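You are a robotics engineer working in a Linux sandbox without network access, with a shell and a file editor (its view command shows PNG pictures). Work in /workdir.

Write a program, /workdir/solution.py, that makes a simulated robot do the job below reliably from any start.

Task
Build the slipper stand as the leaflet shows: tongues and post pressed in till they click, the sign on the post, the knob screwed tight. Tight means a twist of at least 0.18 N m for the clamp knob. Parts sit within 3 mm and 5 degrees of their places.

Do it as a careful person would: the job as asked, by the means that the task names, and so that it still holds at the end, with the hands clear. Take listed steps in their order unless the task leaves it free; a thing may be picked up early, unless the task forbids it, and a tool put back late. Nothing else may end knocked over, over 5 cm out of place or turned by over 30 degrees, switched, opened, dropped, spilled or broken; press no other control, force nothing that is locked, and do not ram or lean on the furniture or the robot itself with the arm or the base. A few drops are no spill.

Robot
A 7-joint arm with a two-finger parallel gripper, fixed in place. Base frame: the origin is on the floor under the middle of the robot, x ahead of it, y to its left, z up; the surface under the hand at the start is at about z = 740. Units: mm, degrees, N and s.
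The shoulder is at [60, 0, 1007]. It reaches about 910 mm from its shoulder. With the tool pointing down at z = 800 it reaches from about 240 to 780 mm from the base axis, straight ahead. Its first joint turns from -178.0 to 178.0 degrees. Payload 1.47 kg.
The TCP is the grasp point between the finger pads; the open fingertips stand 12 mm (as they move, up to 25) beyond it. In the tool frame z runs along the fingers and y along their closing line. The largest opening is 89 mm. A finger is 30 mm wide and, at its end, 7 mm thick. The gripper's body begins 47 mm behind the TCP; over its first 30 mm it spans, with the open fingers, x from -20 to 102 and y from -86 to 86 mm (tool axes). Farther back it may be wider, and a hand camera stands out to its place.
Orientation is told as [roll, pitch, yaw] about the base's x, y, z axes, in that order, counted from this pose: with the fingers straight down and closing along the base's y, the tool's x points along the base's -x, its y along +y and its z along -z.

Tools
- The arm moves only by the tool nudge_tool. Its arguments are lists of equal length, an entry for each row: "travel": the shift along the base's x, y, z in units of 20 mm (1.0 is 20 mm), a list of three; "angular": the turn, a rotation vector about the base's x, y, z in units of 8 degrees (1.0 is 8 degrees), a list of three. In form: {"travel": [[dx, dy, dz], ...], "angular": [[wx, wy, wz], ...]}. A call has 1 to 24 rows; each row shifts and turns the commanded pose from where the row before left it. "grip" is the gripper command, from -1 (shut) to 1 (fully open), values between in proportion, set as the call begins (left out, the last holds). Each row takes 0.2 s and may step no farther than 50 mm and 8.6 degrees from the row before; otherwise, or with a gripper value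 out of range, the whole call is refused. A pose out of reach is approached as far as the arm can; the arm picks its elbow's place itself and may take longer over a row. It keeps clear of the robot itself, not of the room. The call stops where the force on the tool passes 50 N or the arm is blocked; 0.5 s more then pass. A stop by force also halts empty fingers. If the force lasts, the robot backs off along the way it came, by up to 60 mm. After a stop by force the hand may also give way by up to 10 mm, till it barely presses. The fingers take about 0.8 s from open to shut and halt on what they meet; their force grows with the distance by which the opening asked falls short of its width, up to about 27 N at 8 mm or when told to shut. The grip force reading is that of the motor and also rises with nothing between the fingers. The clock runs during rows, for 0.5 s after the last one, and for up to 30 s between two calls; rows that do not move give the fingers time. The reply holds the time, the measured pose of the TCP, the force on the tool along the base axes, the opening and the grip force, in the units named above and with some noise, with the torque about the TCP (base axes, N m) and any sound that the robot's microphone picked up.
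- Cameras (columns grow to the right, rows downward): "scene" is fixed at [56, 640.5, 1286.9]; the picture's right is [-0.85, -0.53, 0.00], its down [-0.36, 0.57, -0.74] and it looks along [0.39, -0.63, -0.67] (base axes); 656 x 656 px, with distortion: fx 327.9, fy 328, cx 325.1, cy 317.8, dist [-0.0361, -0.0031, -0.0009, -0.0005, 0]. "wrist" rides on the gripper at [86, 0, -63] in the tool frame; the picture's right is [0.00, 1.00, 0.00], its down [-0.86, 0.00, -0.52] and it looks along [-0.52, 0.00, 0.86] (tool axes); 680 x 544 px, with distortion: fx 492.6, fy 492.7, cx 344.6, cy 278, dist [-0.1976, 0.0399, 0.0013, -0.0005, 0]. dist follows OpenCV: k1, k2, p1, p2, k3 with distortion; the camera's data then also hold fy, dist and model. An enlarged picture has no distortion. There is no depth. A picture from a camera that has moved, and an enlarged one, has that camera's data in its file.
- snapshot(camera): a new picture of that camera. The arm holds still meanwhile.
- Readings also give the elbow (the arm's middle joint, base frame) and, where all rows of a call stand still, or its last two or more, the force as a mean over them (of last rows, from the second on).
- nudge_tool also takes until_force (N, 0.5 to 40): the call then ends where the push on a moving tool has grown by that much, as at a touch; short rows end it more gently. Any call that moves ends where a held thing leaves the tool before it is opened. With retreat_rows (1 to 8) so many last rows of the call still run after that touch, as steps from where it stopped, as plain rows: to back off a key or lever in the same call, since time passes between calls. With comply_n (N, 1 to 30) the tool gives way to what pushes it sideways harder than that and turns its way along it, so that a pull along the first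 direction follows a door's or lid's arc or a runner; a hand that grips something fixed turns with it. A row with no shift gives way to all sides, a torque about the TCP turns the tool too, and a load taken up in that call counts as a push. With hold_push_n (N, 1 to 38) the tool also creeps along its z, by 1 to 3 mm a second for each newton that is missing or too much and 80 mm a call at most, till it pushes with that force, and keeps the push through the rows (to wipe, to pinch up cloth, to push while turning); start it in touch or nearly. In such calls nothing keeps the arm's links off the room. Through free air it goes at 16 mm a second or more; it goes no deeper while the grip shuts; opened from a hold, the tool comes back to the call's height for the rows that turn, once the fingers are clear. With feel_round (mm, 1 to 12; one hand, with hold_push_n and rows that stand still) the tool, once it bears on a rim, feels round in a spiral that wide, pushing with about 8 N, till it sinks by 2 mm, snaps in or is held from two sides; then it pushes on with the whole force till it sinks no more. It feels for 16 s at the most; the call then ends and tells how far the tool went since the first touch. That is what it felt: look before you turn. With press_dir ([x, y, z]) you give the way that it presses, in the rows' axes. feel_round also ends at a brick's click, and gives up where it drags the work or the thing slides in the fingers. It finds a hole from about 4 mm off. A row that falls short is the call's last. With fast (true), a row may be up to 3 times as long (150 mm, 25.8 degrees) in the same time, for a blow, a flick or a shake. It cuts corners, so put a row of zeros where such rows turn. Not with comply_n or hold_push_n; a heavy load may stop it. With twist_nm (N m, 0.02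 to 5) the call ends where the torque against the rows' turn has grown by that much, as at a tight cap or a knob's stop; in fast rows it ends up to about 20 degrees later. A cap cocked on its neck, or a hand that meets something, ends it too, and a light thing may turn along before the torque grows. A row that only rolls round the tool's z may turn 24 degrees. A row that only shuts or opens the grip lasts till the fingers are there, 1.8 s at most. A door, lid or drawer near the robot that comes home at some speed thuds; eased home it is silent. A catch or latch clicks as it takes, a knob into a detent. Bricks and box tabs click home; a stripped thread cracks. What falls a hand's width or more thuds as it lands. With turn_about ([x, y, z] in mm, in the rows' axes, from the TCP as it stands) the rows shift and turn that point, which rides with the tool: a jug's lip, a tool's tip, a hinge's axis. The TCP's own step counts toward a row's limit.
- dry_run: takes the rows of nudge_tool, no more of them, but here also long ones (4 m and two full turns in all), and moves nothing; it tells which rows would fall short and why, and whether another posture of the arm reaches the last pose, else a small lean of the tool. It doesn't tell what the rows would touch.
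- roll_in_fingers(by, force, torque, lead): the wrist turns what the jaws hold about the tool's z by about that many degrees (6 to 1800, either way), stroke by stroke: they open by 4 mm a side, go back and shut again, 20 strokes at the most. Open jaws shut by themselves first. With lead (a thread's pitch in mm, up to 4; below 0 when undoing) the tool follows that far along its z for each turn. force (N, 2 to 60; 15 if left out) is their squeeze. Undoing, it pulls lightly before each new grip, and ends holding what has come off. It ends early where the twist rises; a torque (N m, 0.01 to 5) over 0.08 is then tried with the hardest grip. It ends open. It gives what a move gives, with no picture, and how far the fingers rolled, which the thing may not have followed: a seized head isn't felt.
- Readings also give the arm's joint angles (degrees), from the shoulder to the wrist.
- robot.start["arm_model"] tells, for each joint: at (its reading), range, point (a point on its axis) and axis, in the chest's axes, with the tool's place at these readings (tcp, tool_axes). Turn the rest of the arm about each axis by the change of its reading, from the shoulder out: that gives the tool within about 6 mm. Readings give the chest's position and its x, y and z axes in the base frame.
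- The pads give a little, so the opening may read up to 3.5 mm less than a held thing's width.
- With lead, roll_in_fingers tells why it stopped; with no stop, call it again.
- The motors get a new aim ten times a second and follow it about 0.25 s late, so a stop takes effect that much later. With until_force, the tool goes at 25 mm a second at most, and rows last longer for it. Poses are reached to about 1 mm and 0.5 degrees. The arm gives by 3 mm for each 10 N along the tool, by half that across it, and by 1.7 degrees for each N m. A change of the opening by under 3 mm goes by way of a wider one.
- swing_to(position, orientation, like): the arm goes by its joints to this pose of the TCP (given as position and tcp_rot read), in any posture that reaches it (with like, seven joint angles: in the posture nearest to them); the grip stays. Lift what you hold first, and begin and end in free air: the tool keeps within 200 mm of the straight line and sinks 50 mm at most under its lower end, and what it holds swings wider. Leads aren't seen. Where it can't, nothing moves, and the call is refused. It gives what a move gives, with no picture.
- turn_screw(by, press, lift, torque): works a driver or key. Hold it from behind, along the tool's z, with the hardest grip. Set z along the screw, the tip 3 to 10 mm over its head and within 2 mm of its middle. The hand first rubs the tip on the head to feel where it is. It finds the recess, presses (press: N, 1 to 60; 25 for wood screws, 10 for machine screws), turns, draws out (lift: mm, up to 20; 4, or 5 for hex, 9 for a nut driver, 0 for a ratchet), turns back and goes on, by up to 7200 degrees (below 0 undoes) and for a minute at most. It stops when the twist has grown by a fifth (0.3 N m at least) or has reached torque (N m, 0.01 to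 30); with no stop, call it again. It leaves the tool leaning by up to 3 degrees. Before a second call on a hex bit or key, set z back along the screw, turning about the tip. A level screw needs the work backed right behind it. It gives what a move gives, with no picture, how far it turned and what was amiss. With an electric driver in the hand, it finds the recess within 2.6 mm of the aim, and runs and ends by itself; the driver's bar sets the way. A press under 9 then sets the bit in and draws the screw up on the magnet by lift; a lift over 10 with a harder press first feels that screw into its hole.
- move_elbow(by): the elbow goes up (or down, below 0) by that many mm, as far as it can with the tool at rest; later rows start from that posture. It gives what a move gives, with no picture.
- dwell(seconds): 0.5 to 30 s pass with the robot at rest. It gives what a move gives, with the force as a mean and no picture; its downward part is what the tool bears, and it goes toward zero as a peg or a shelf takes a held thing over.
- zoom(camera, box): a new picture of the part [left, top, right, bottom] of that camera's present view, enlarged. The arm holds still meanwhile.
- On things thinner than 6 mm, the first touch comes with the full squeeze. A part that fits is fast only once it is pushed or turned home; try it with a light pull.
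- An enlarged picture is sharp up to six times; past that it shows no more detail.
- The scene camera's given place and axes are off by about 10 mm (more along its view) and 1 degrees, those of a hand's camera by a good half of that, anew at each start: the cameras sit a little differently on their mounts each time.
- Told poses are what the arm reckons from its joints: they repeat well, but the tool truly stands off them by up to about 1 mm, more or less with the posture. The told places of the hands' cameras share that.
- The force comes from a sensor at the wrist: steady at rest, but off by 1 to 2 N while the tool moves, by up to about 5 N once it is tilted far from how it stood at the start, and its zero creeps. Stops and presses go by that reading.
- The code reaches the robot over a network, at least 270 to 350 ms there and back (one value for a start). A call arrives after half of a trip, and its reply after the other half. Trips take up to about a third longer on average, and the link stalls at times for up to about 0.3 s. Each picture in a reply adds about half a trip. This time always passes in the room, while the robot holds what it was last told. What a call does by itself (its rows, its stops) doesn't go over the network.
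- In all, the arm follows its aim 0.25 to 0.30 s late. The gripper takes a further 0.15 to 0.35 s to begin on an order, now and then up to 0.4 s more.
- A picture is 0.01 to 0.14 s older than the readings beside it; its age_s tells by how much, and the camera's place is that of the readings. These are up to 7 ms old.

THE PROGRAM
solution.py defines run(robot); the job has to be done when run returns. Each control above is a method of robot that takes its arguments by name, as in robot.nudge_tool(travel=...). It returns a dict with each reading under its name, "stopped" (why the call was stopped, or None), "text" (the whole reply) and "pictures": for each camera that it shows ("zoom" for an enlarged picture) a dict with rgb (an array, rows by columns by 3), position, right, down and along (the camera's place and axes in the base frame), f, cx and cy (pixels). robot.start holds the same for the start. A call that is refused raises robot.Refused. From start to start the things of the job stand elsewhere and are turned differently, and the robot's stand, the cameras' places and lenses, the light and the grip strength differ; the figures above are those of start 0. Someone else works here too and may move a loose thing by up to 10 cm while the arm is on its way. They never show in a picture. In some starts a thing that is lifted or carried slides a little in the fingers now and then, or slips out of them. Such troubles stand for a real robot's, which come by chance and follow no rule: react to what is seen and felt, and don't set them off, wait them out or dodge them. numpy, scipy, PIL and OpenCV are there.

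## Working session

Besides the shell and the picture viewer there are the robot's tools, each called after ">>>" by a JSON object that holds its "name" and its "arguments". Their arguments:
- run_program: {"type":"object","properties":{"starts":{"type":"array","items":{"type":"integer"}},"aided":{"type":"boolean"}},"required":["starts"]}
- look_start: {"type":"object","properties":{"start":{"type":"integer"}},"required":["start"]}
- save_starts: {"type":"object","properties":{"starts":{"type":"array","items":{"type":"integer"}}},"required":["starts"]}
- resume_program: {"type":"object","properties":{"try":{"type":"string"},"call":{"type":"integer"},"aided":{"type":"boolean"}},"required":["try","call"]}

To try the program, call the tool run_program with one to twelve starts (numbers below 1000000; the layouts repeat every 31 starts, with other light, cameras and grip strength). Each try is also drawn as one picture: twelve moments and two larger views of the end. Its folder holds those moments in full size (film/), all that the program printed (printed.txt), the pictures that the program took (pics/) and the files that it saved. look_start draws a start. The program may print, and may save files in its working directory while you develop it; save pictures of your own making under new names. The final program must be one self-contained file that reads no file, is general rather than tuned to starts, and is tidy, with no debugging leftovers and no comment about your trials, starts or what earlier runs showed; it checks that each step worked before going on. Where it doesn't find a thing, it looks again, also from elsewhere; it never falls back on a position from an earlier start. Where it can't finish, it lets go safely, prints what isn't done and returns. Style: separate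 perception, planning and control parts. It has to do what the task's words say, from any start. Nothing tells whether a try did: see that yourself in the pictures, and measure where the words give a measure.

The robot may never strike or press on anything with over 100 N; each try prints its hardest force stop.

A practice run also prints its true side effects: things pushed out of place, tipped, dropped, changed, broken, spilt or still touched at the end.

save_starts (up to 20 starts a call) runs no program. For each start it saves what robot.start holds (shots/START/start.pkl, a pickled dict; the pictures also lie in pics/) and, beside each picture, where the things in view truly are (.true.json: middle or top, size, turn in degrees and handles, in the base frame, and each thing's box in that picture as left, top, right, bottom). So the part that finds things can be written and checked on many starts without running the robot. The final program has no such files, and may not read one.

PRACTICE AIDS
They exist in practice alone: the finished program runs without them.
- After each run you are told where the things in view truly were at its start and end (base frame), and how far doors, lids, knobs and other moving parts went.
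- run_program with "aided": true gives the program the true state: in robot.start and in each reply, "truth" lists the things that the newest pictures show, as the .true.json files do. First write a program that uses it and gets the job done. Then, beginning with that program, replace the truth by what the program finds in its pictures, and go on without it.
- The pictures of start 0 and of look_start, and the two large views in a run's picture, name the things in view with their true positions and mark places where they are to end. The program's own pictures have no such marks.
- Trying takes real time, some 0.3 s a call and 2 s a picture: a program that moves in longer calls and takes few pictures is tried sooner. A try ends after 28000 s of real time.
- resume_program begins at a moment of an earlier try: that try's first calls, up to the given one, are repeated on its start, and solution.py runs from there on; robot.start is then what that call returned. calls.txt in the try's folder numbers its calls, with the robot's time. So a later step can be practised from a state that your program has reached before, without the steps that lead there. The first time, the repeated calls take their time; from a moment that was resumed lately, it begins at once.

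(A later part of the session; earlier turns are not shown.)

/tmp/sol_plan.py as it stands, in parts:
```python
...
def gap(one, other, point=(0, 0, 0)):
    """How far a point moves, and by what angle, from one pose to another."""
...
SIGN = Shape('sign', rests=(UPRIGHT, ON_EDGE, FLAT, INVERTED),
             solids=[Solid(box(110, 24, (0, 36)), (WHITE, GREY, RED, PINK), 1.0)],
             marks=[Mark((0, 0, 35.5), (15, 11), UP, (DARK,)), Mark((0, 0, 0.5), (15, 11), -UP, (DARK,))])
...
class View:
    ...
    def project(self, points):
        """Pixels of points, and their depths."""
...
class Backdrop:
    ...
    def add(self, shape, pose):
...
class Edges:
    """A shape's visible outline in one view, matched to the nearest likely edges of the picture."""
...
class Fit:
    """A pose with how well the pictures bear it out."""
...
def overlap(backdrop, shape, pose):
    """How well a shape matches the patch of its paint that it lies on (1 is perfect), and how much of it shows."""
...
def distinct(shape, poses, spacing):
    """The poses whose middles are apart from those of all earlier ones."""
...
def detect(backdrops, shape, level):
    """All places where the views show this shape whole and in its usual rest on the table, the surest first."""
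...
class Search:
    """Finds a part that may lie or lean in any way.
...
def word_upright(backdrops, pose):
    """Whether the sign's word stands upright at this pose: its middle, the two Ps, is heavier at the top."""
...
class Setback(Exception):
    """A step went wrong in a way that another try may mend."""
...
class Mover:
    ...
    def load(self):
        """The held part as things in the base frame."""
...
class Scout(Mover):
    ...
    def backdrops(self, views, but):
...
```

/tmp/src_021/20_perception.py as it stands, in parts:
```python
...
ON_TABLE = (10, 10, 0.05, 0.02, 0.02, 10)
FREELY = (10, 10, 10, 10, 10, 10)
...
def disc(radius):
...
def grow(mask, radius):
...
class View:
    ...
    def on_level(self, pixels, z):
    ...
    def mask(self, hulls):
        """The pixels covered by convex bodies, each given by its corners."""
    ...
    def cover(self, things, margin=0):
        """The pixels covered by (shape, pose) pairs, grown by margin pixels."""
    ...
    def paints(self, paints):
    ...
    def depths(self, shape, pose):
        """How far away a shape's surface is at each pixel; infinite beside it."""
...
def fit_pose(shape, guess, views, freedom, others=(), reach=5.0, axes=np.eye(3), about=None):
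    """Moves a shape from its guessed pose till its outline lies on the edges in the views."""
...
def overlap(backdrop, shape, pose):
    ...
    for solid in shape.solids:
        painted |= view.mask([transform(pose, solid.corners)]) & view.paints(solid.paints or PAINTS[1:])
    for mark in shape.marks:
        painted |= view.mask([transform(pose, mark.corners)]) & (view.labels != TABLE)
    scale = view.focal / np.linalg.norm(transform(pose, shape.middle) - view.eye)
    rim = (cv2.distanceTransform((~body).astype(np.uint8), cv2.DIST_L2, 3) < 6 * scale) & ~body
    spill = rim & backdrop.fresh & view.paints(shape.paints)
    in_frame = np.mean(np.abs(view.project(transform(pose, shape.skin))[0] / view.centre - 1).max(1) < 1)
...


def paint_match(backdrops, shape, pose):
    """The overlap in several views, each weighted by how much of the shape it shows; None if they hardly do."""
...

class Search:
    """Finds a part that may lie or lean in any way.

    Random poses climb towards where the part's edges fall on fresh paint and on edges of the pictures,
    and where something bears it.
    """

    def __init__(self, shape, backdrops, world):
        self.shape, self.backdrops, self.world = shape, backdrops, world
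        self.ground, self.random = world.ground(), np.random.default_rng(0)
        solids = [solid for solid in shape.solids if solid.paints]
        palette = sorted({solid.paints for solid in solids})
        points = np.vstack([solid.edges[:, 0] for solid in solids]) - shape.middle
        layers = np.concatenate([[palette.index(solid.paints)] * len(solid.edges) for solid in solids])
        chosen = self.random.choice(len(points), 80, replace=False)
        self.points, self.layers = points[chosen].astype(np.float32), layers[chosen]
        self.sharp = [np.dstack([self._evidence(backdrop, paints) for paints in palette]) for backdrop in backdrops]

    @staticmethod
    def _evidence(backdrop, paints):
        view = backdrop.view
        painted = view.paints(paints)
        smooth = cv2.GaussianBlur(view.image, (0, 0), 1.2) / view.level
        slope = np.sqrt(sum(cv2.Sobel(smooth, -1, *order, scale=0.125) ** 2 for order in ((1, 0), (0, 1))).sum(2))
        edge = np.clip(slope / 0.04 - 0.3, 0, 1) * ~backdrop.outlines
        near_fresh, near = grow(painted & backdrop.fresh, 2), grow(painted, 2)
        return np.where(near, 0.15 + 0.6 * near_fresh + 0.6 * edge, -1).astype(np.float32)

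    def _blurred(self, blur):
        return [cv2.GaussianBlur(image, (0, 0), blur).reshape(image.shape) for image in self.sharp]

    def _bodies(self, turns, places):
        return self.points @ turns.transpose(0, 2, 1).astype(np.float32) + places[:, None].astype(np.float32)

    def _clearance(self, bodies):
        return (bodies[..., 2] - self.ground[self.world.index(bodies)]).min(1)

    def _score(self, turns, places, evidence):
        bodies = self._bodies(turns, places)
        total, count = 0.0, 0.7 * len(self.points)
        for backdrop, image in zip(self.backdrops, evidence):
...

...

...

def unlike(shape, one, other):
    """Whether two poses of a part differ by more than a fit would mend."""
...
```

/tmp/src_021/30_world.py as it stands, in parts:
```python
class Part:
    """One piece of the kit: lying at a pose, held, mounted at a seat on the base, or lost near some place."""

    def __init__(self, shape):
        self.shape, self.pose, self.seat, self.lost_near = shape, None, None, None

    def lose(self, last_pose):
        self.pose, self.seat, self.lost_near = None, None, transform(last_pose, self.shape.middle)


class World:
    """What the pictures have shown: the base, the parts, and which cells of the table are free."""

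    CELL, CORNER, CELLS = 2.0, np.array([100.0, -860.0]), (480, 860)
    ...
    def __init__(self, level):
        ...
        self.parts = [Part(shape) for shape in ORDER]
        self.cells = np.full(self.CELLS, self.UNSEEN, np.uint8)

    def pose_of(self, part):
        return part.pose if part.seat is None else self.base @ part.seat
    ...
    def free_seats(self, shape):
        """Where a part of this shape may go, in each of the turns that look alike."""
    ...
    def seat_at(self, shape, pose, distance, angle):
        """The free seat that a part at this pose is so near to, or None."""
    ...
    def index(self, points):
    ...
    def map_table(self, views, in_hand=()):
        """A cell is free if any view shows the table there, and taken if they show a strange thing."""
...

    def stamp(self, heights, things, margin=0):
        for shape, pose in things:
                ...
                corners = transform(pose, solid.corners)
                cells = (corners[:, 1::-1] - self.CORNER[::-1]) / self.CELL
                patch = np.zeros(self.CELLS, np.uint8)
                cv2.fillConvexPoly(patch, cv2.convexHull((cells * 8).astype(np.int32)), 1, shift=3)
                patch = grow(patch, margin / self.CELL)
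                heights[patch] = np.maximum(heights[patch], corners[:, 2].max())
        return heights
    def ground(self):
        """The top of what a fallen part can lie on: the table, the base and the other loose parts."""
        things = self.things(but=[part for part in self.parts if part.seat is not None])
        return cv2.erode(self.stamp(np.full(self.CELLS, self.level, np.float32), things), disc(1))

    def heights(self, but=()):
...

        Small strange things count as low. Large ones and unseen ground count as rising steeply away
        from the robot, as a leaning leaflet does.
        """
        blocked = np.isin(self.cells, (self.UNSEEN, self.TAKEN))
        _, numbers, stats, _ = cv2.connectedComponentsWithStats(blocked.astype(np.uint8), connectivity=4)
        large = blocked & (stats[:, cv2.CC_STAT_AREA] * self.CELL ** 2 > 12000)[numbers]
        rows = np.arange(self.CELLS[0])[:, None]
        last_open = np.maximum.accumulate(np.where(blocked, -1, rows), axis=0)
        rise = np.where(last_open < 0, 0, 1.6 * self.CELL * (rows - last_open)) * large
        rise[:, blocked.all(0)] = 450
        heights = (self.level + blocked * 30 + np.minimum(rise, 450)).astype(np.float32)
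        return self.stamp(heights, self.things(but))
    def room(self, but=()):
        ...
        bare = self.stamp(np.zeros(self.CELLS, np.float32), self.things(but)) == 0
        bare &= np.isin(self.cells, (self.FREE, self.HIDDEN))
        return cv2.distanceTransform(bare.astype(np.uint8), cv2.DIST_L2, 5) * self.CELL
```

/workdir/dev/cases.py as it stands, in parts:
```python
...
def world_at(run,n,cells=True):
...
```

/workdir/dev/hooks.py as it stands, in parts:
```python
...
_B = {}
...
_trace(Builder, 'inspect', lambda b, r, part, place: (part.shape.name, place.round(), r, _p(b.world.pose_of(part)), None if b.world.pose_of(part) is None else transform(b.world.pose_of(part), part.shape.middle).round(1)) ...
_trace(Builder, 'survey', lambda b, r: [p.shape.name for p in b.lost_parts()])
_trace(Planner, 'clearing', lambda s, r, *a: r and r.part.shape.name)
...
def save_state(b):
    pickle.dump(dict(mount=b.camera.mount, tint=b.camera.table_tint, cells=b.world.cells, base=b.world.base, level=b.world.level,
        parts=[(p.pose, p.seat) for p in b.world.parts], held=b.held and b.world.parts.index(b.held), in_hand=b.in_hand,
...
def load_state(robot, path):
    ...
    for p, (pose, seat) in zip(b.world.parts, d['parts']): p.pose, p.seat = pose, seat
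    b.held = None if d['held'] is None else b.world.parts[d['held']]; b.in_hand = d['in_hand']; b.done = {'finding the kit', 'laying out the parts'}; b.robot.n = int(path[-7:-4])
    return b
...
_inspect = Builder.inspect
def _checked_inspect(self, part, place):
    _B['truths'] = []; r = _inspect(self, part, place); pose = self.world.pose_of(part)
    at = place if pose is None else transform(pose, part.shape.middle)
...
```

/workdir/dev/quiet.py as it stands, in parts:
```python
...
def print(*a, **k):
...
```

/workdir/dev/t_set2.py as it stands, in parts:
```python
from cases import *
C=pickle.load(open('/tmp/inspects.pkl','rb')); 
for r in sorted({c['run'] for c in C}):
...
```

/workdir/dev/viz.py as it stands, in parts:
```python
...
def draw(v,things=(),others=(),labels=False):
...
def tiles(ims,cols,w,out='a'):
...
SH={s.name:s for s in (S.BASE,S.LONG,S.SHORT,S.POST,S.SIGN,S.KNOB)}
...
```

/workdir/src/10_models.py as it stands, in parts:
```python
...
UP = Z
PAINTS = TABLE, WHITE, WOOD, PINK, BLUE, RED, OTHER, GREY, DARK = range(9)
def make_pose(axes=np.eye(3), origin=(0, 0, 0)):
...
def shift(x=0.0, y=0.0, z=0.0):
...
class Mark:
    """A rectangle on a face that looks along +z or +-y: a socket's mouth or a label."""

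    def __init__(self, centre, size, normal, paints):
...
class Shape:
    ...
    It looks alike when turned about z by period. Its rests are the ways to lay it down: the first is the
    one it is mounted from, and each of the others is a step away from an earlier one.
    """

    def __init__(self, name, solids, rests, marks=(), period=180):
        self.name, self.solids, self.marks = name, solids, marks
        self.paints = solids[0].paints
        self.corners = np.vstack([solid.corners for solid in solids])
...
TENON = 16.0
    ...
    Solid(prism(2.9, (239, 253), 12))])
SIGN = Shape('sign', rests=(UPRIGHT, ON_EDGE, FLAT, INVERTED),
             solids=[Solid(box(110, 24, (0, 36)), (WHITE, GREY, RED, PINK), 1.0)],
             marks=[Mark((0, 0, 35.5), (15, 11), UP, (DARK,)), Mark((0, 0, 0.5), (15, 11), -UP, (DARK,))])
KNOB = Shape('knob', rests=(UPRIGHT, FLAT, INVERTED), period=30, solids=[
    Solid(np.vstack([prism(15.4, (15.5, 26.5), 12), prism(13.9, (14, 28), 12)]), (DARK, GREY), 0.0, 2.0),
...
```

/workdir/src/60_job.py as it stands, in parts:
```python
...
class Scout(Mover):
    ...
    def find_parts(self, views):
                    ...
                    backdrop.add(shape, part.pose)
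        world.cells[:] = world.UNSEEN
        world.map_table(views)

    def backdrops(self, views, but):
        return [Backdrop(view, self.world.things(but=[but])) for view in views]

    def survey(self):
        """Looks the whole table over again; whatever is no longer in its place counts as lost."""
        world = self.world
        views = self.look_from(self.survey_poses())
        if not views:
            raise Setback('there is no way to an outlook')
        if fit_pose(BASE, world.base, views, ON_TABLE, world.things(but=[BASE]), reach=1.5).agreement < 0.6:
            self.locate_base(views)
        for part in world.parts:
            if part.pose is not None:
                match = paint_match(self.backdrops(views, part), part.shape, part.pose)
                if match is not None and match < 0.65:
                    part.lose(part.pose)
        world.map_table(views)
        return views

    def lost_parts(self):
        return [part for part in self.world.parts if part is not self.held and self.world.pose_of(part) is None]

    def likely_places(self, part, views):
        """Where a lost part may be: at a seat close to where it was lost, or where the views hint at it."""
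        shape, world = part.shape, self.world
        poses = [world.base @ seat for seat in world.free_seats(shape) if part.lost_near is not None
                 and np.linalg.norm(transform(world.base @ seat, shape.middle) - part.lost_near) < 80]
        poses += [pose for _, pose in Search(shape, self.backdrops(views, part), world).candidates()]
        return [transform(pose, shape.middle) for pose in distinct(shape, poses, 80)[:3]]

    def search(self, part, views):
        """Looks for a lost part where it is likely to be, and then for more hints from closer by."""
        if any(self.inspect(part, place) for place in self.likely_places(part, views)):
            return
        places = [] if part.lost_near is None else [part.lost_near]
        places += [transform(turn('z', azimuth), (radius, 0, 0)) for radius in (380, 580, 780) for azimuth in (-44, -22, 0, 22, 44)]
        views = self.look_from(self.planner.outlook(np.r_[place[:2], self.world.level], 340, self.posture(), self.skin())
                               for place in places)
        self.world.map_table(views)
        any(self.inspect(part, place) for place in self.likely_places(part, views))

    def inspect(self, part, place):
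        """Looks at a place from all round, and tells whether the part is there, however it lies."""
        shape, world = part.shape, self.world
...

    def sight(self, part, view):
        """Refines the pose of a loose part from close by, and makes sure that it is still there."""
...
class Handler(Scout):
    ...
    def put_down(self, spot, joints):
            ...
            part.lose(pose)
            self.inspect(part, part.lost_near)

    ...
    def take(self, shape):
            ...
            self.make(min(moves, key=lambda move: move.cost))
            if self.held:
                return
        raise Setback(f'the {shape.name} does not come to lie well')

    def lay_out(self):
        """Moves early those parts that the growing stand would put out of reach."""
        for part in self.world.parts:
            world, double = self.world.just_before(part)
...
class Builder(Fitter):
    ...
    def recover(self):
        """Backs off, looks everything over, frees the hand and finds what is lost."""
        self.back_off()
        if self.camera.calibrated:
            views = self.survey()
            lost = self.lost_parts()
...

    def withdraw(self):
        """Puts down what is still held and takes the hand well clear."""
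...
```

```bash
cd /workdir/dev; cat > t_show.py <<'E'
from cases import *
C=pickle.load(open('/tmp/inspects.pkl','rb')); ims=[]
for a in sys.argv[1:]:
    c=C[int(a)]; V=[load(c['run'],k) for k in c['snaps']]; w=world_at(c['run'],c['snaps'][-1]); row=[]
    for v in V:
        im=draw(v,[],())
        for t in c['truth']: cv2.circle(im,tuple(v.project(np.array(t['centre']))[0].astype(int)),9,(0,255,255),3)
        if c['found']: cv2.circle(im,tuple(v.project(c['got'])[0].astype(int)),14,(0,0,255),3)
        cv2.putText(im,a,(10,50),0,1.6,(0,255,255),3); row.append(im)
    ims+=row+[row[0]*0]*(4-len(row))
tiles(ims,4,380)
E
python3 t_show.py 107 111 115 51 194 213
```

```text
(no output)
```

View /workdir/pics/a.png

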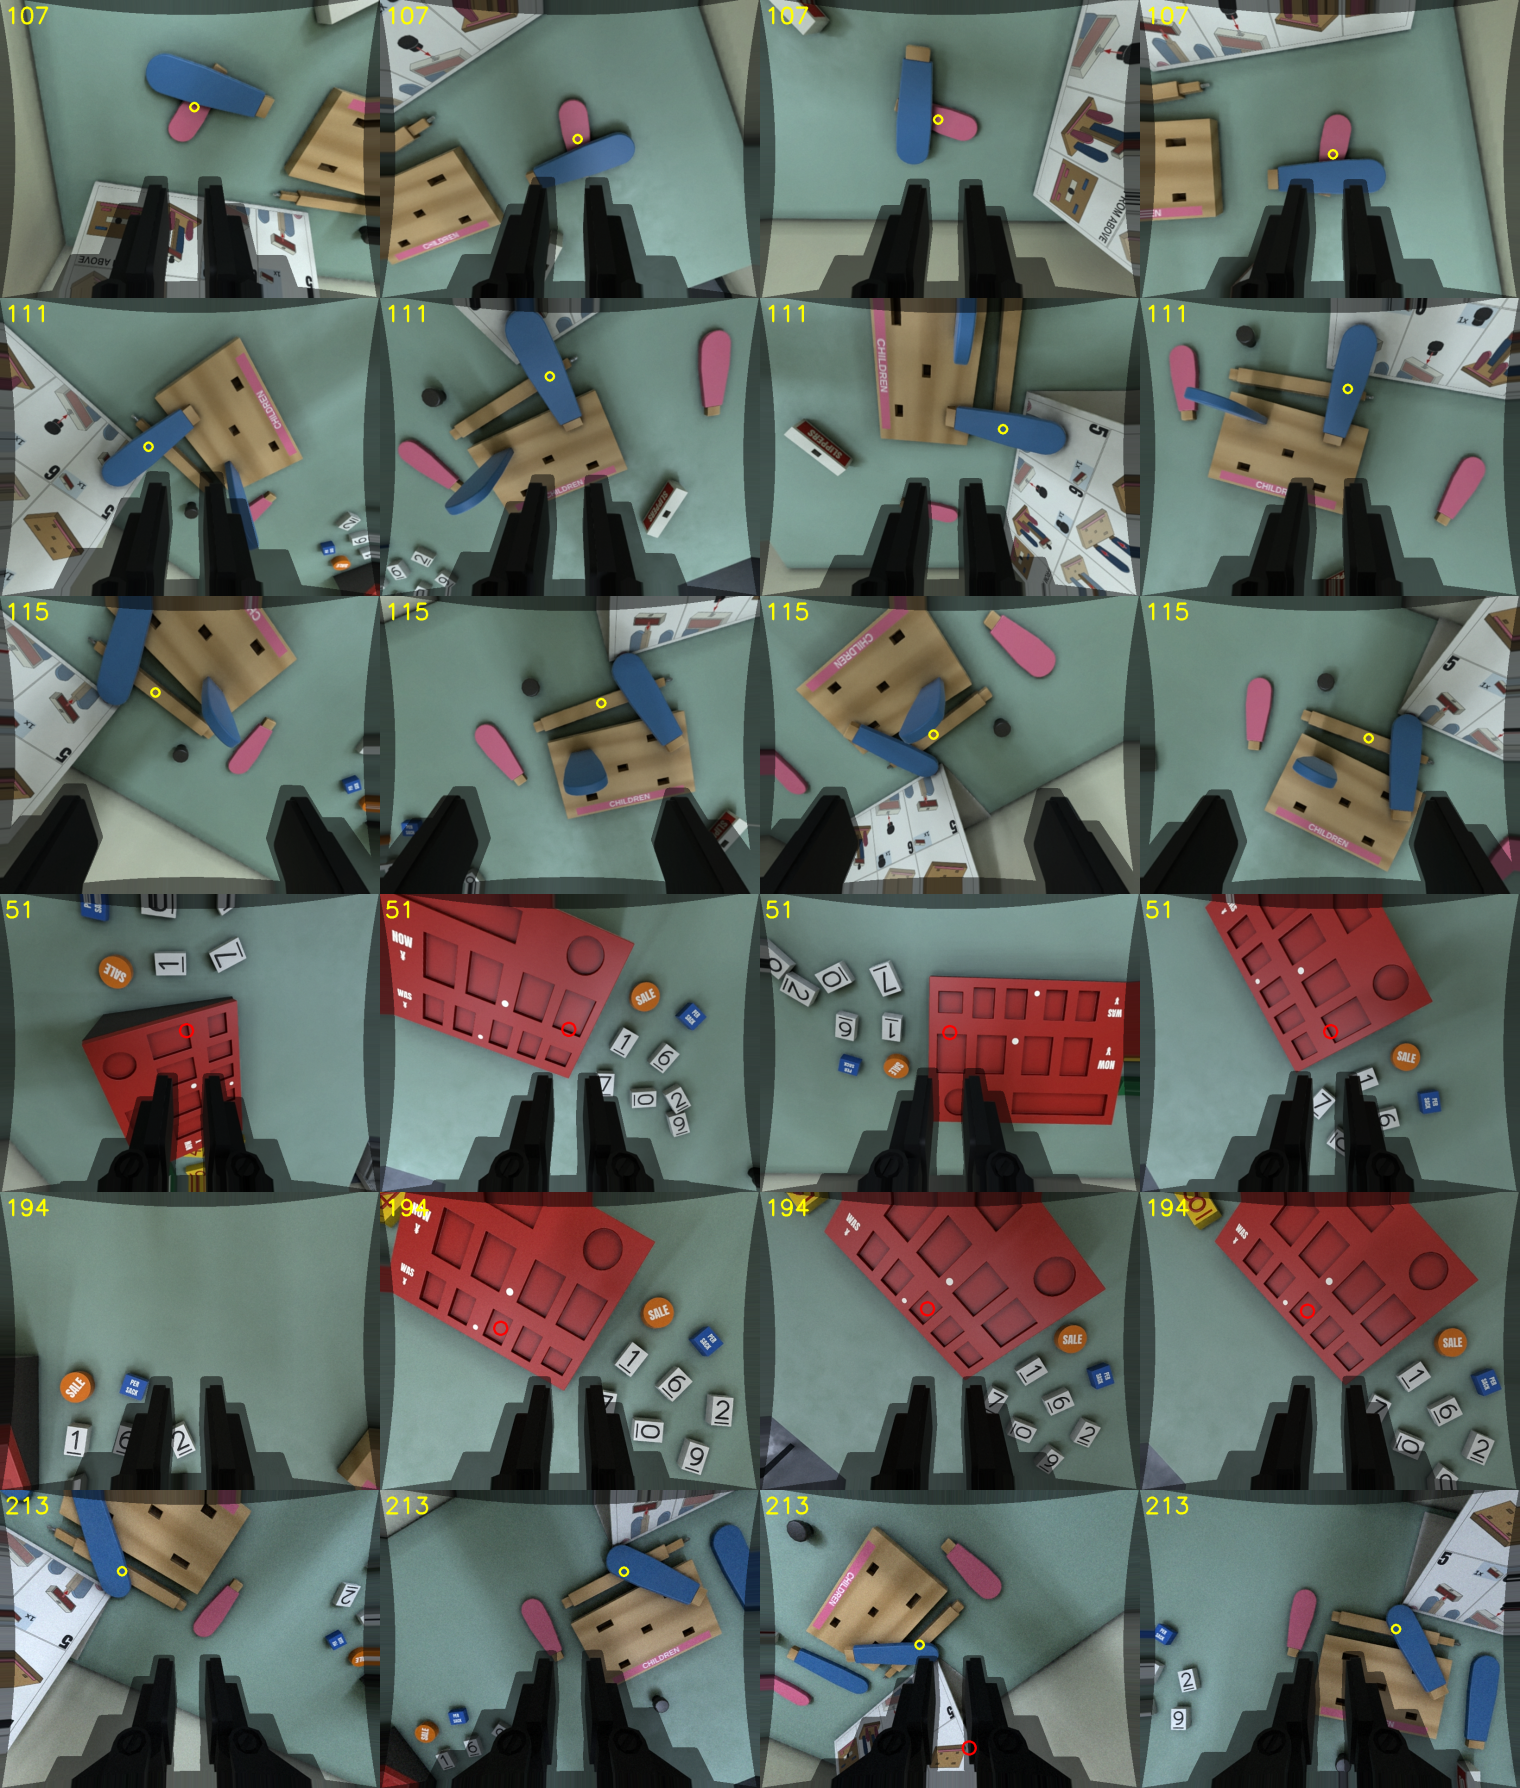

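```bash
cd /workdir; cat /tmp/plan1.txt; python3 - <<'E'
def rep(a,b):
    global s
    assert s.count(a)==1,(s.count(a),a)
    s=s.replace(a,b)
p='src/10_models.py'; s=open(p).read()
rep('''    """A rectangle on a face that looks along +z or +-y: a socket's mouth or a label."""
''','''    """A rectangle on a face that looks along +-z or +-y: a socket's mouth or a label."""
''')
rep('''    one it is mounted from, and each of the others is a step away from an earlier one.
    """

    def __init__(self, name, solids, rests, marks=(), period=180):
        self.name, self.solids, self.marks = name, solids, marks
''','''    one it is mounted from, and each of the others is a step away from an earlier one. Its inks are the
    paints that it has on its marks alone.
    """

    def __init__(self, name, solids, rests, marks=(), inks=(), period=180):
        self.name, self.solids, self.marks, self.inks = name, solids, marks, inks
''')
rep('''SIGN = Shape('sign', rests=(UPRIGHT, ON_EDGE, FLAT, INVERTED),
''','''SIGN = Shape('sign', rests=(UPRIGHT, ON_EDGE, FLAT, INVERTED), inks=(RED, PINK),
''')
rep('''Mark((0, 0, 0.5), (15, 11), -UP, (DARK,))])
''','''Mark((0, 0, 0.5), (15, 11), -UP, (DARK,)),
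                    Mark((0, 12, 18), (110, 36), Y, ()), Mark((0, -12, 18), (110, 36), -Y, ())])
''')
open(p,'w').write(s)

p='src/20_perception.py'; s=open(p).read()
rep('''        painted |= view.mask([transform(pose, solid.corners)]) & view.paints(solid.paints or PAINTS[1:])
    for mark in shape.marks:
        painted |= view.mask([transform(pose, mark.corners)]) & (view.labels != TABLE)
''','''        painted |= view.mask([transform(pose, solid.corners)]) & view.paints(solid.paints or PAINTS[1:])
    painted &= ~view.paints(shape.inks)
    for mark in shape.marks:
        if mark.normal @ (transform(inverse(pose), view.eye) - mark.corners[0]) > 0:
            painted |= grow(view.mask([transform(pose, mark.corners)]), 2) & (view.labels != TABLE)
''')
a=s.index("class Search:"); b=s.index("def unlike(")
s=s[:a]+'''class Search:
    """Finds a part that may lie or lean in any way.

    Random poses climb towards where the part's edges fall on its paint and on edges of the pictures,
    where it accounts for the most of the fresh paint, and where something bears it.
    """

    def __init__(self, shape, backdrops, world):
        self.shape, self.backdrops, self.world = shape, backdrops, world
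        self.ground, self.random = world.ground(), np.random.default_rng(0)
        solids = [solid for solid in shape.solids if solid.paints]
        palette = sorted({solid.paints for solid in solids})
        points = np.vstack([solid.edges[:, 0] for solid in solids]) - shape.middle
        layers = np.concatenate([[palette.index(solid.paints)] * len(solid.edges) for solid in solids])
        chosen = self.random.choice(len(points), 80, replace=False)
        self.points, self.layers = points[chosen].astype(np.float32), layers[chosen]
        self.sharp = [np.dstack([self._evidence(backdrop, paints) for paints in palette]) for backdrop in backdrops]
        self.fresh, self.stale = (np.vstack([self._sightings(backdrop, fresh) for backdrop in backdrops]) for fresh in (True, False))
        self.probes = self.random.permutation(self.fresh)[:120].astype(np.float32)
        due = np.prod(np.sort(shape.size)[1:]) * 3 * (backdrops[0].view.focal / 380) ** 2
        self.probe_worth = len(self.fresh) / max(len(self.probes), 1) / np.clip(len(self.fresh), 0.5 * due, 1.5 * due)

    @staticmethod
    def _evidence(backdrop, paints):
        view = backdrop.view
        painted = view.paints(paints)
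        smooth = cv2.GaussianBlur(view.image, (0, 0), 1.2) / view.level
        slope = np.sqrt(sum(cv2.Sobel(smooth, -1, *order, scale=0.125) ** 2 for order in ((1, 0), (0, 1))).sum(2))
        edge = np.clip(slope / 0.04 - 0.3, 0, 1) * ~backdrop.outlines
        near_fresh, near = grow(painted & backdrop.fresh, 2), grow(painted, 2)
        return np.where(near, 0.15 + 0.6 * near_fresh + 0.6 * edge, -1).astype(np.float32)

    def _sightings(self, backdrop, fresh):
        """The rays, as eye and direction, on which the part's paint shows over ground that is free of clutter."""
        view, world = backdrop.view, self.world
        painted = view.paints(self.shape.paints) & view.usable & (backdrop.fresh == fresh)
        pixels = np.argwhere(cv2.morphologyEx(painted.astype(np.uint8), cv2.MORPH_OPEN, disc(3)))[:, ::-1]
        pixels = pixels[~world.clutter[world.index(view.on_level(pixels, world.level))]]
        return np.hstack([np.tile(view.eye, (len(pixels), 1)), view.rays(pixels)])

    def _blurred(self, blur):
        return [cv2.GaussianBlur(image, (0, 0), blur).reshape(image.shape) for image in self.sharp]

    def _bodies(self, turns, places):
        return self.points @ turns.transpose(0, 2, 1).astype(np.float32) + places[:, None].astype(np.float32)

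    def _clearance(self, bodies):
        return (bodies[..., 2] - self.ground[self.world.index(bodies)]).min(1)

    def _coverage(self, turns, places):
        """The share of the fresh paint that the part's bounding box covers."""
        turns, half = turns.astype(np.float32), (self.shape.size / 2).astype(np.float32)
        eyes, rays = (self.probes[:, :3] - places[:, None].astype(np.float32)) @ turns, self.probes[:, 3:] @ turns + 1e-9
        middle, spread_ = -eyes / rays, half / np.abs(rays)
        return ((middle - spread_).max(2) < (middle + spread_).min(2)).sum(1) * self.probe_worth

    def _score(self, turns, places, evidence):
        bodies = self._bodies(turns, places)
        total, count = 0.0, 0.7 * len(self.points)
        for backdrop, image in zip(self.backdrops, evidence):
            pixels, depth = backdrop.view.project(bodies)
            at = tuple(np.clip(pixels[..., 1 - k] + 0.5, 0, image.shape[k] - 1).astype(int) for k in (0, 1))
            showing = backdrop.view.usable[at] & (depth < backdrop.depths[at] + 4)
            total, count = total + (image[(*at, self.layers)] * showing).sum(1), count + showing.sum(1)
        clearance, astray = self._clearance(bodies), self.world.clutter[self.world.index(bodies)].mean(1)
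        doubt = 0.008 * np.minimum(np.abs(clearance), 15) - 0.02 * np.minimum(clearance + 3, 0) + 3 * np.maximum(astray - 0.5, 0)
        return total / count + 0.7 * self._coverage(turns, places) - doubt

    def _seeds(self, count):
        """Random poses that stand on the ground and cover a pixel of the part's paint."""
        random, sightings = self.random, np.vstack([self.fresh, self.stale[::12]])
        eyes, rays = np.split(random.choice(sightings, count), 2, axis=1)
        faces = Rotation.from_matrix(np.array([UPRIGHT, INVERTED, FLAT, FLAT, ON_EDGE])[random.integers(5, size=count), :3, :3])
        angles = np.column_stack([random.uniform(0, 360, count), random.exponential(16, count), random.uniform(0, 360, count)])
        turns = (Rotation.from_euler('zxz', angles, degrees=True) * faces).as_matrix()
        bodies = self._bodies(turns, np.zeros((count, 3)))
        anchors = bodies[np.arange(count)[:, None], random.integers(len(self.points), size=(count, 2))].mean(1)
        z = self.world.level + random.uniform(0, 30, count) + anchors[:, 2] - bodies[..., 2].min(1)
        places = eyes + rays * ((z - eyes[:, 2]) / np.minimum(rays[:, 2], -0.05))[:, None] - anchors
        places[:, 2] -= self._clearance(self._bodies(turns, places))
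        return turns, places

    def _climb(self, turns, places, evidence, strides):
        """Moves each pose by random steps that better its score; returns them with the best first."""
        count, levers = len(turns), np.sqrt((self.points ** 2).sum(1).mean() - (self.points ** 2).mean(0))
        for stride in strides:
            noise = self.random.normal(0, stride, (count, 14, 6)) * (self.random.random((count, 14, 6)) < 0.5)
            noise[:, 0] = 0
            turns = np.repeat(turns, 14, axis=0) @ Rotation.from_rotvec(noise[..., 3:].reshape(-1, 3) / levers).as_matrix()
            places = (places[:, None] + noise[..., :3]).reshape(-1, 3)
            scores = self._score(turns, places, evidence)
            best = scores.reshape(count, 14).argmax(1) + 14 * np.arange(count)
            best = best[np.argsort(-scores[best])]
            turns, places = turns[best], places[best]
        return turns, places

    def candidates(self):
        """Poses that match the views, best first."""
        if not len(self.fresh) + len(self.stale):
            return []
        turns, places = self._seeds(24000)
        evidence = self._blurred(5.0)
        best = np.argsort(-self._score(turns, places, evidence))[:140]
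        turns, places = self._climb(turns[best], places[best], evidence, np.geomspace(9, 3, 14))
        mistakable = [turn('y', 180)] if self.shape in PLUGS else [turn('x', angle) for angle in (90, 180, 270)]
        turns = np.vstack([turns[:45]] + [turns[:15] @ other[:3, :3] for other in mistakable])
        places = np.vstack([places[:45]] + [places[:15]] * len(mistakable))
        turns, places = self._climb(turns, places, self._blurred(1.5), np.geomspace(4, 0.4, 22))
        return [make_pose(axes, place) @ shift(*-self.shape.middle) for axes, place in zip(turns, places)]

    def best_pose(self, hints=()):
        """The pose that the views bear out best, or None. hints are further poses worth trying."""
        shape, views, others = self.shape, [backdrop.view for backdrop in self.backdrops], self.backdrops[0].things
        guesses = []
        for pose in self.candidates():
            if all(unlike(shape, pose, other) for other in guesses) and len(guesses) < 6:
                guesses.append(pose)
        rated, evidence = [], self._blurred(1.0)
        for guess in [*guesses, *hints]:
            fits = [(fit_pose(shape, guess, views, FREELY, others, reach=3.0), 0.0)]
            flat = laid_flat(shape, fits[0][0].pose, self.ground[self.world.index(transform(guess, shape.middle))])
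            if np.abs(transform(flat, shape.corners) - transform(fits[0][0].pose, shape.corners)).max() < 9:
                fits.append((fit_pose(shape, flat, views, ON_TABLE, others, reach=3.0), 0.06))
            for fit, favour in fits:
                match = paint_match(self.backdrops, shape, fit.pose) or 0
                score = self._score(fit.pose[None, :3, :3], transform(fit.pose, shape.middle)[None], evidence)[0]
                if match > 0.65 and fit.agreement > 0.4 and score > 0.2:
                    rated.append((match + score + 0.5 * fit.agreement + favour, fit.pose))
        return max(rated, key=lambda entry: entry[0])[1] if rated else None


'''+s[b:]
open(p,'w').write(s)

p='src/30_world.py'; s=open(p).read()
rep('''    """One piece of the kit: lying at a pose, held, mounted at a seat on the base, or lost near some place."""

    def __init__(self, shape):
        self.shape, self.pose, self.seat, self.lost_near = shape, None, None, None

    def lose(self, last_pose):
        self.pose, self.seat, self.lost_near = None, None, transform(last_pose, self.shape.middle)
''','''    """One piece of the kit: lying at a pose, held, mounted at a seat on the base, or lost since its last pose."""

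    def __init__(self, shape):
        self.shape, self.pose, self.seat, self.last_pose = shape, None, None, None

    def lose(self, last_pose):
        self.pose, self.seat, self.last_pose = None, None, last_pose
''')
rep('''    """What the pictures have shown: the base, the parts, and which cells of the table are free."""
''','''    """What the pictures have shown: the base, the parts, which cells of the table are free, and which were not at first."""
''')
rep('''        self.cells = np.full(self.CELLS, self.UNSEEN, np.uint8)
''','''        self.cells = np.full(self.CELLS, self.UNSEEN, np.uint8)
        self.clutter = np.ones(self.CELLS, bool)
''')
rep('''    def stamp(self, heights''','''    def blocked(self):
        return np.isin(self.cells, (self.UNSEEN, self.TAKEN))

    def large(self, cells):
        """Those of the cells that hang together over more ground than a part could cover."""
        _, numbers, stats, _ = cv2.connectedComponentsWithStats(cells.astype(np.uint8), connectivity=4)
        return cells & (stats[:, cv2.CC_STAT_AREA] * self.CELL ** 2 > 12000)[numbers]

    def note_clutter(self):
        """Notes the ground that doesn't belong to the kit; while a part is missing, a small thing may be that part."""
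        complete = all(part.pose is not None for part in self.parts)
        self.clutter = self.blocked() if complete else self.large(self.blocked())

    def stamp(self, heights''')
rep('''        """The top of what a fallen part can lie on: the table, the base and the other loose parts."""
        things = self.things(but=[part for part in self.parts if part.seat is not None])
        return cv2.erode(self.stamp(np.full(self.CELLS, self.level, np.float32), things), disc(1))
''','''        """The top of what a fallen part can lie on: the table, the base with its sockets and the other loose parts."""
        things = self.things(but=[part for part in self.parts if part.seat is not None])
        ground = self.stamp(np.full(self.CELLS, self.level, np.float32), things)
        for socket in BASE.marks[1:]:
            ground[self.plan(transform(self.base, socket.corners))] = self.base[2, 3] - TENON
        return cv2.erode(ground, disc(1))
''')
rep('''                cells = (corners[:, 1::-1] - self.CORNER[::-1]) / self.CELL
                patch = np.zeros(self.CELLS, np.uint8)
                cv2.fillConvexPoly(patch, cv2.convexHull((cells * 8).astype(np.int32)), 1, shift=3)
                patch = grow(patch, margin / self.CELL)
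''','''                patch = grow(self.plan(corners), margin / self.CELL)
''')
rep('''    def stamp(self, heights''','''    def plan(self, corners):
        """The cells under a convex body."""
        cells, patch = (corners[:, 1::-1] - self.CORNER[::-1]) / self.CELL, np.zeros(self.CELLS, np.uint8)
        return cv2.fillConvexPoly(patch, cv2.convexHull((cells * 8).astype(np.int32)), 1, shift=3) > 0

    def stamp(self, heights''')
rep('''        Small strange things count as low. Large ones and unseen ground count as rising steeply away
        from the robot, as a leaning leaflet does.
        """
        blocked = np.isin(self.cells, (self.UNSEEN, self.TAKEN))
        _, numbers, stats, _ = cv2.connectedComponentsWithStats(blocked.astype(np.uint8), connectivity=4)
        large = blocked & (stats[:, cv2.CC_STAT_AREA] * self.CELL ** 2 > 12000)[numbers]
        rows = np.arange(self.CELLS[0])[:, None]
        last_open = np.maximum.accumulate(np.where(blocked, -1, rows), axis=0)
        rise = np.where(last_open < 0, 0, 1.6 * self.CELL * (rows - last_open)) * large
        rise[:, blocked.all(0)] = 450
''','''        Small strange things count as low. Large clutter and unseen ground count as rising steeply away
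        from the robot, as a leaning leaflet does.
        """
        blocked = self.blocked()
        large, rows = self.large(blocked & self.clutter), np.arange(self.CELLS[0])[:, None]
        last_open = np.maximum.accumulate(np.where(large, -1, rows), axis=0)
        rise = np.where(last_open < 0, 0, 1.6 * self.CELL * (rows - last_open))
        rise[:, large.all(0)] = 450
''')
rep('''        bare &= np.isin(self.cells, (self.FREE, self.HIDDEN))
        return cv2.distanceTransform(bare.astype''','''        return cv2.distanceTransform((bare & ~self.blocked()).astype''')
open(p,'w').write(s)
E
```

```text
(no output)
```

```bash
cd /workdir; python3 - <<'E'
def rep(a,b):
    global s
    assert s.count(a)==1,(s.count(a),a)
    s=s.replace(a,b)
p='src/60_job.py'; s=open(p).read()
rep('''        world.cells[:] = world.UNSEEN
        world.map_table(views)
''','''        world.cells[:] = world.UNSEEN
        world.map_table(views)
        world.note_clutter()
''')
a=s.index("    def survey(self):"); b=s.index("    def sight(self")
s=s[:a]+'''    def survey(self):
        """Looks the whole table over again."""
        world = self.world
        views = self.look_from(self.survey_poses())
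        if not views:
            raise Setback('there is no way to an outlook')
        if fit_pose(BASE, world.base, views, ON_TABLE, world.things(but=[BASE]), reach=1.5).agreement < 0.6:
            self.locate_base(views)
        world.map_table(views)
        return views

    def take_stock(self):
        """Finds the parts that are lost, and then those that turn out to have left their places."""
        world, views = self.world, self.survey()
        lying = [part for part in world.parts if part.pose is not None]
        for part in [part for part in world.parts if world.pose_of(part) is None]:
            self.search(part, views)
        for part in lying:
            match = paint_match(self.backdrops(views, part), part.shape, part.pose)
            if match is not None and match < 0.65:
                part.lose(part.pose)
                self.search(part, views)

    def likely_places(self, part, views):
        """Where a lost part may be: at a seat close to its last pose, where the views hint at it, or under that pose."""
        shape, world = part.shape, self.world
        last = [] if part.last_pose is None else [part.last_pose]
        seats = [world.base @ seat for seat in world.free_seats(shape)
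                 if any(gap(world.base @ seat, pose, shape.middle)[0] < 80 for pose in last)]
        hinted = distinct(shape, Search(shape, self.backdrops(views, part), world).candidates(), 80)[:2]
        poses = (hinted + seats if shape in PLUGS else seats + hinted) + [laid_flat(shape, pose, world.level) for pose in last]
        return [transform(pose, shape.middle) for pose in distinct(shape, poses, 80)]

    def search(self, part, views):
        """Looks for a lost part where it is likely to be, and then for more hints from closer by."""
        if any(self.inspect(part, place) for place in self.likely_places(part, views)) or part.vain_searches > 1:
            return
        places = [transform(turn('z', azimuth), (radius, 0, self.world.level))
                  for radius, side in ((380, 1), (580, -1), (780, 1)) for azimuth in range(-44 * side, 45 * side, 22 * side)]
        views = self.look_from(self.planner.outlook(place, 340, self.posture(), self.skin()) for place in places)
        self.world.map_table(views)
        part.vain_searches += not any(self.inspect(part, place) for place in self.likely_places(part, views))

    def identify(self, part, views):
        """The pose at which views from several sides show a lost part, however it lies, or None."""
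        shape, world, backdrops = part.shape, self.world, self.backdrops(views, part)
        seats = world.free_seats(shape)[::len(shape.alike)]
        hints = [world.base @ seat @ shift(z=height) for seat in seats for height in (0, 8, 16, 33)]
        hints += detect(backdrops, shape, world.level)[:1] + ([] if part.last_pose is None else [part.last_pose])
        pose = Search(shape, backdrops, world).best_pose(hints)
        if pose is not None and shape is SIGN and not word_upright(backdrops, pose):
            return pose @ shift(z=SIGN.size[2]) @ INVERTED
        return pose

    def inspect(self, part, place, final=False):
        """Looks at a place from all round, and tells whether the part was found; it is looked at again if off to the side."""
        shape, world = part.shape, self.world
        views = self.look_round(place, 320, [(yaw, (31, 20, 12)) for yaw in (60, 180, 300)] + [(180, (0, -12))])
        if len(views) < 3:
            views += self.look_round(place, 320, [(yaw, (0, -12, 12)) for yaw in (120, 240)])
        pose = self.identify(part, views) if len(views) > 1 else None
        if pose is None:
            return False
        if not final and np.linalg.norm((transform(pose, shape.middle) - place)[:2]) > 90:
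            return self.inspect(part, transform(pose, shape.middle), final=True)
        part.pose = pose
        if shape not in PLUGS and world.seat_at(shape, pose, 3 if shape is SIGN else 9, 5 if shape is SIGN else 20) is not None:
            part.pose, part.seat = None, inverse(world.base) @ pose
        world.map_table(views)
        return True

'''+s[b:]
rep("self.inspect(part, part.lost_near)","self.inspect(part, transform(pose, part.shape.middle))")
a=s.index("        if self.camera.calibrated:\n            views = self.survey()"); b=s.index("    def withdraw")
s=s[:a]+'''        if self.held:
            self.survey()
            self.set_aside()
        if self.camera.calibrated:
            self.take_stock()

'''+s[b:]
rep('"""Backs off, looks everything over, frees the hand and finds what is lost."""','"""Backs off, frees the hand and finds out how things stand."""')
open(p,'w').write(s)
p='src/30_world.py'; s=open(p).read()
rep('''        self.shape, self.pose, self.seat, self.last_pose = shape, None, None, None
''','''        self.shape, self.pose, self.seat, self.last_pose = shape, None, None, None
        self.vain_searches = 0
''')
open(p,'w').write(s)
p='dev/hooks.py'; s=open(p).read()
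rep("[p.shape.name for p in b.lost_parts()]","[p.shape.name for p in b.world.parts if p is not b.held and b.world.pose_of(p) is None]")
rep("cells=b.world.cells, base","cells=b.world.cells, clutter=b.world.clutter, base")
rep("    b.held = None if d['held']","    b.world.clutter = d.get('clutter', b.world.blocked())\n    b.held = None if d['held']")
rep("def _checked_inspect(self, part, place):\n    _B['truths'] = []; r = _inspect(self, part, place)","def _checked_inspect(self, part, place, **k):\n    _B['truths'] = []; r = _inspect(self, part, place, **k)")
open(p,'w').write(s)
E
cat > dev/t_insp.py <<'E'
from cases import *
C=pickle.load(open('/tmp/inspects.pkl','rb'))
class Fake(S.Scout):
    def __init__(s,w): s.world=w
def one(i):
    c=C[i]; t0=time.time(); V=[load(c['run'],k) for k in c['snaps']]; w=world_at(c['run'],c['snaps'][-1]); sh=SH[c['name']]
    part=next((p for p in w.parts if p.shape is sh and w.pose_of(p) is None),None)
    pose=Fake(w).identify(part,V); t=c['truth'][0] if c['truth'] else None
    if pose is None: return i,c['dist']>=110,f"{i} {c['run']} {c['name'][:5]} d{c['dist']:.0f} {t and (t['centre'],t['tilt'])} NONE",time.time()-t0
    m=S.transform(pose,sh.middle); t=min(c['truth'],key=lambda t:np.linalg.norm(m-t['centre']),default=None)
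    err=np.linalg.norm(m-t['centre']) if t else 999; tilt=np.degrees(np.arccos(np.clip(pose[2,2],-1,1)))
    return i,err<3.5 and abs(tilt-t['tilt'])<6,f"{i} {c['run']} {c['name'][:5]} d{c['dist']:.0f} {t and (t['centre'],t['tilt'])} got {m.round()} tilt {tilt:.0f} err {err:.1f}",time.time()-t0
if __name__=='__main__':
    from multiprocessing import Pool
    ids=[int(a) for a in sys.argv[1:]]
    if not ids:
        seen=set()
        for i,c in enumerate(C):
            key=(c['run'],c['name'],tuple(c['truth'][0]['centre']) if c['dist']<110 else tuple((c['place']//150).tolist()))
            if key not in seen: seen.add(key); ids.append(i)
    with Pool(2) as P: R=P.map(one,ids,1)
    for r in R:
        if not r[1] or sys.argv[1:]: print('ok ' if r[1] else 'BAD',r[2])
    print(sum(r[1] for r in R),'of',len(R),'time',np.mean([r[3] for r in R]))
E
./build.sh; cat /tmp/plan1.txt; pgrep -af t_plan | head -1; cd dev; export OMP_NUM_THREADS=1 OPENBLAS_NUM_THREADS=1; timeout 550 python3 t_insp.py 2 41 45 48 51 59 62 76 111 132 136 176 194 213
```

```text
ok  2 21_155 short d41 ([650.0, 64.0, 827.0], 25) got [648.  64. 828.] tilt 24 err 2.6
BAD 41 21_157 long  d3 ([536.0, 116.0, 746.0], 90) got [540. 115. 748.] tilt 90 err 4.4
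BAD 45 21_157 short d3 ([598.0, 130.0, 746.0], 90) got [601. 128. 748.] tilt 90 err 4.2
BAD 48 21_157 sign d6 ([501.0, -58.0, 752.0], 90) got [504. -60. 754.] tilt 90 err 4.2
BAD 51 21_157 sign d835 ([352.0, -318.0, 752.0], 90) got [513. 514. 754.] tilt 90 err 847.8
ok  59 21_158 long  d2 ([608.0, 50.0, 772.0], 90) got [610.  49. 771.] tilt 90 err 2.0
BAD 62 21_158 sign d419 ([470.0, 107.0, 758.0], 0) got [863.  23. 802.] tilt 63 err 403.9
BAD 76 21_160 long  d19 ([490.0, 85.0, 850.0], 10) got [490.  89. 850.] tilt 12 err 4.0
ok  111 21_162 long  d81 ([750.0, -138.0, 797.0], 72) got [ 749. -136.  795.] tilt 72 err 2.9
ok  132 21_167 long  d43 ([462.0, -53.0, 772.0], 90) got [461. -51. 772.] tilt 90 err 1.9
ok  136 21_167 long  d63 ([405.0, -151.0, 772.0], 90) got [ 404. -150.  772.] tilt 90 err 1.4
BAD 176 21_168 post d4 ([667.0, -219.0, 770.0], 93) got [ 666. -219.  765.] tilt 93 err 4.7
ok  194 21_177 sign d857 ([503.0, -278.0, 758.0], 0) NONE
ok  213 21_180 post d126 ([755.0, -210.0, 749.0], 90) NONE
7 of 14 time 16.092335479600088
```

```bash
cd /workdir/dev; cat > t_show2.py <<'E'
from t_insp import *
ims=[]
for a in sys.argv[1:]:
    c=C[int(a)]; V=[load(c['run'],k) for k in c['snaps']]; w=world_at(c['run'],c['snaps'][-1]); sh=SH[c['name']]
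    part=next((p for p in w.parts if p.shape is sh and w.pose_of(p) is None),None); pose=Fake(w).identify(part,V); row=[]
    if pose is not None:
        B=Fake(w).backdrops(V,part); se=S.Search(sh,B,w); m=S.transform(pose,sh.middle)[None]
        print(a,[tuple(np.round(S.overlap(b,sh,pose),2).tolist()) for b in B],'score',se._score(pose[None,:3,:3],m,se._blurred(1.)),'cov',se._coverage(pose[None,:3,:3],m),'ag',S.Fit(pose,[S.Edges(v,sh,pose,w.things(),1.5) for v in V]).agreement,'astray',w.clutter[w.index(S.transform(pose,sh.skin))].mean())
    for v in V:
        im=draw(v,[] if pose is None else [(sh,pose)],w.things())
        for t in c['truth']: cv2.circle(im,tuple(v.project(np.array(t['centre']))[0].astype(int)),9,(0,255,255),3)
        cv2.putText(im,a,(10,50),0,1.6,(0,255,255),3); row.append(im)
    ims+=row+[row[0]*0]*(4-len(row))
tiles(ims,4,400)
E
OMP_NUM_THREADS=1 python3 t_show2.py 51 62 48; grep -h "get_bearings" ../runs/021_*/log.txt | cut -c1-150
```

```text
51 [(0.75, 1.0), (0.74, 1.0), (0.76, 1.0), (0.8, 1.0)] score [0.99] cov [0.27] ag 0.412922 astray 0.42168674698795183
62 [(0.77, 0.82), (0.84, 0.91)] score [1.29] cov [0.99] ag 0.46853885 astray 0.4819277108433735
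48 [(0.98, 1.0), (0.86, 1.0), (0.97, 1.0), (0.98, 1.0)] score [1.6] cov [0.9] ag 0.975343 astray 0.0
  get_bearings 20.2s (array([ 4.2 ,  2.39, -6.38, -0.01,  0.49,  0.17]), array([682.64,  94.63, 766.08,  -0.  ,  -0.  , -82.4 ]))
  get_bearings 22.3s (array([ 1.06, -4.63, -1.46,  0.71,  0.3 ,  0.17]), array([639.33, -97.51, 766.31,   0.  ,   0.  , -87.82]))
  get_bearings 20.1s (array([ 0.92, -0.26, -0.65, -0.63,  0.65, -0.62]), array([ 637.11, -107.46,  768.13,    0.  ,   -0.  ,  -85.63]))
  get_bearings 21.2s (array([-5.41, -6.76,  0.48, -0.03,  0.68, -0.05]), array([646.28,  88.41, 765.31,   0.01,  -0.  , -93.24]))
  get_bearings 21.3s (array([ 1.33,  7.53, -5.2 ,  0.15,  0.37,  0.07]), array([545.65,  55.  , 766.61,  -0.  ,  -0.  ,  -2.19]))
  get_bearings 20.1s (array([ 3.24,  2.91, 13.98,  0.  , -0.29, -0.3 ]), array([635.62, -57.63, 767.88,   0.  ,   0.  , -96.  ]))
  get_bearings 20.3s (array([ 0.82,  1.89, -4.46, -0.24, -0.42, -0.04]), array([595.71,  -0.06, 766.46,   0.  ,  -0.  , -91.96]))
  get_bearings 19.4s (array([-0.27,  1.94, -3.06,  0.08,  0.16, -0.28]), array([ 455.46,   10.85,  766.25,    0.  ,   -0.  , -117.01]))
  get_bearings 20.1s (array([ 5.72,  8.46, -9.36, -0.42, -0.08, -0.1 ]), array([606.29,  -2.32, 765.86,   0.  ,  -0.  , -94.92]))
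  get_bearings 19.7s (array([ 1.62, -2.48,  8.93, -0.07,  0.17, -0.08]), array([ 511.37,  -60.1 ,  766.38,    0.  ,    0.  , -127.18]))
  get_bearings 19.0s (array([ 2.76, -5.  , -7.39,  0.07, -0.55, -0.18]), array([ 456.28,  -47.61,  766.07,    0.  ,   -0.  , -166.04]))
  get_bearings 21.1s (array([ 1.56,  8.78, -0.94, -0.5 ,  0.17,  0.48]), array([ 643.61, -201.6 ,  766.13,    0.  ,    0.  ,  -88.85]))
```

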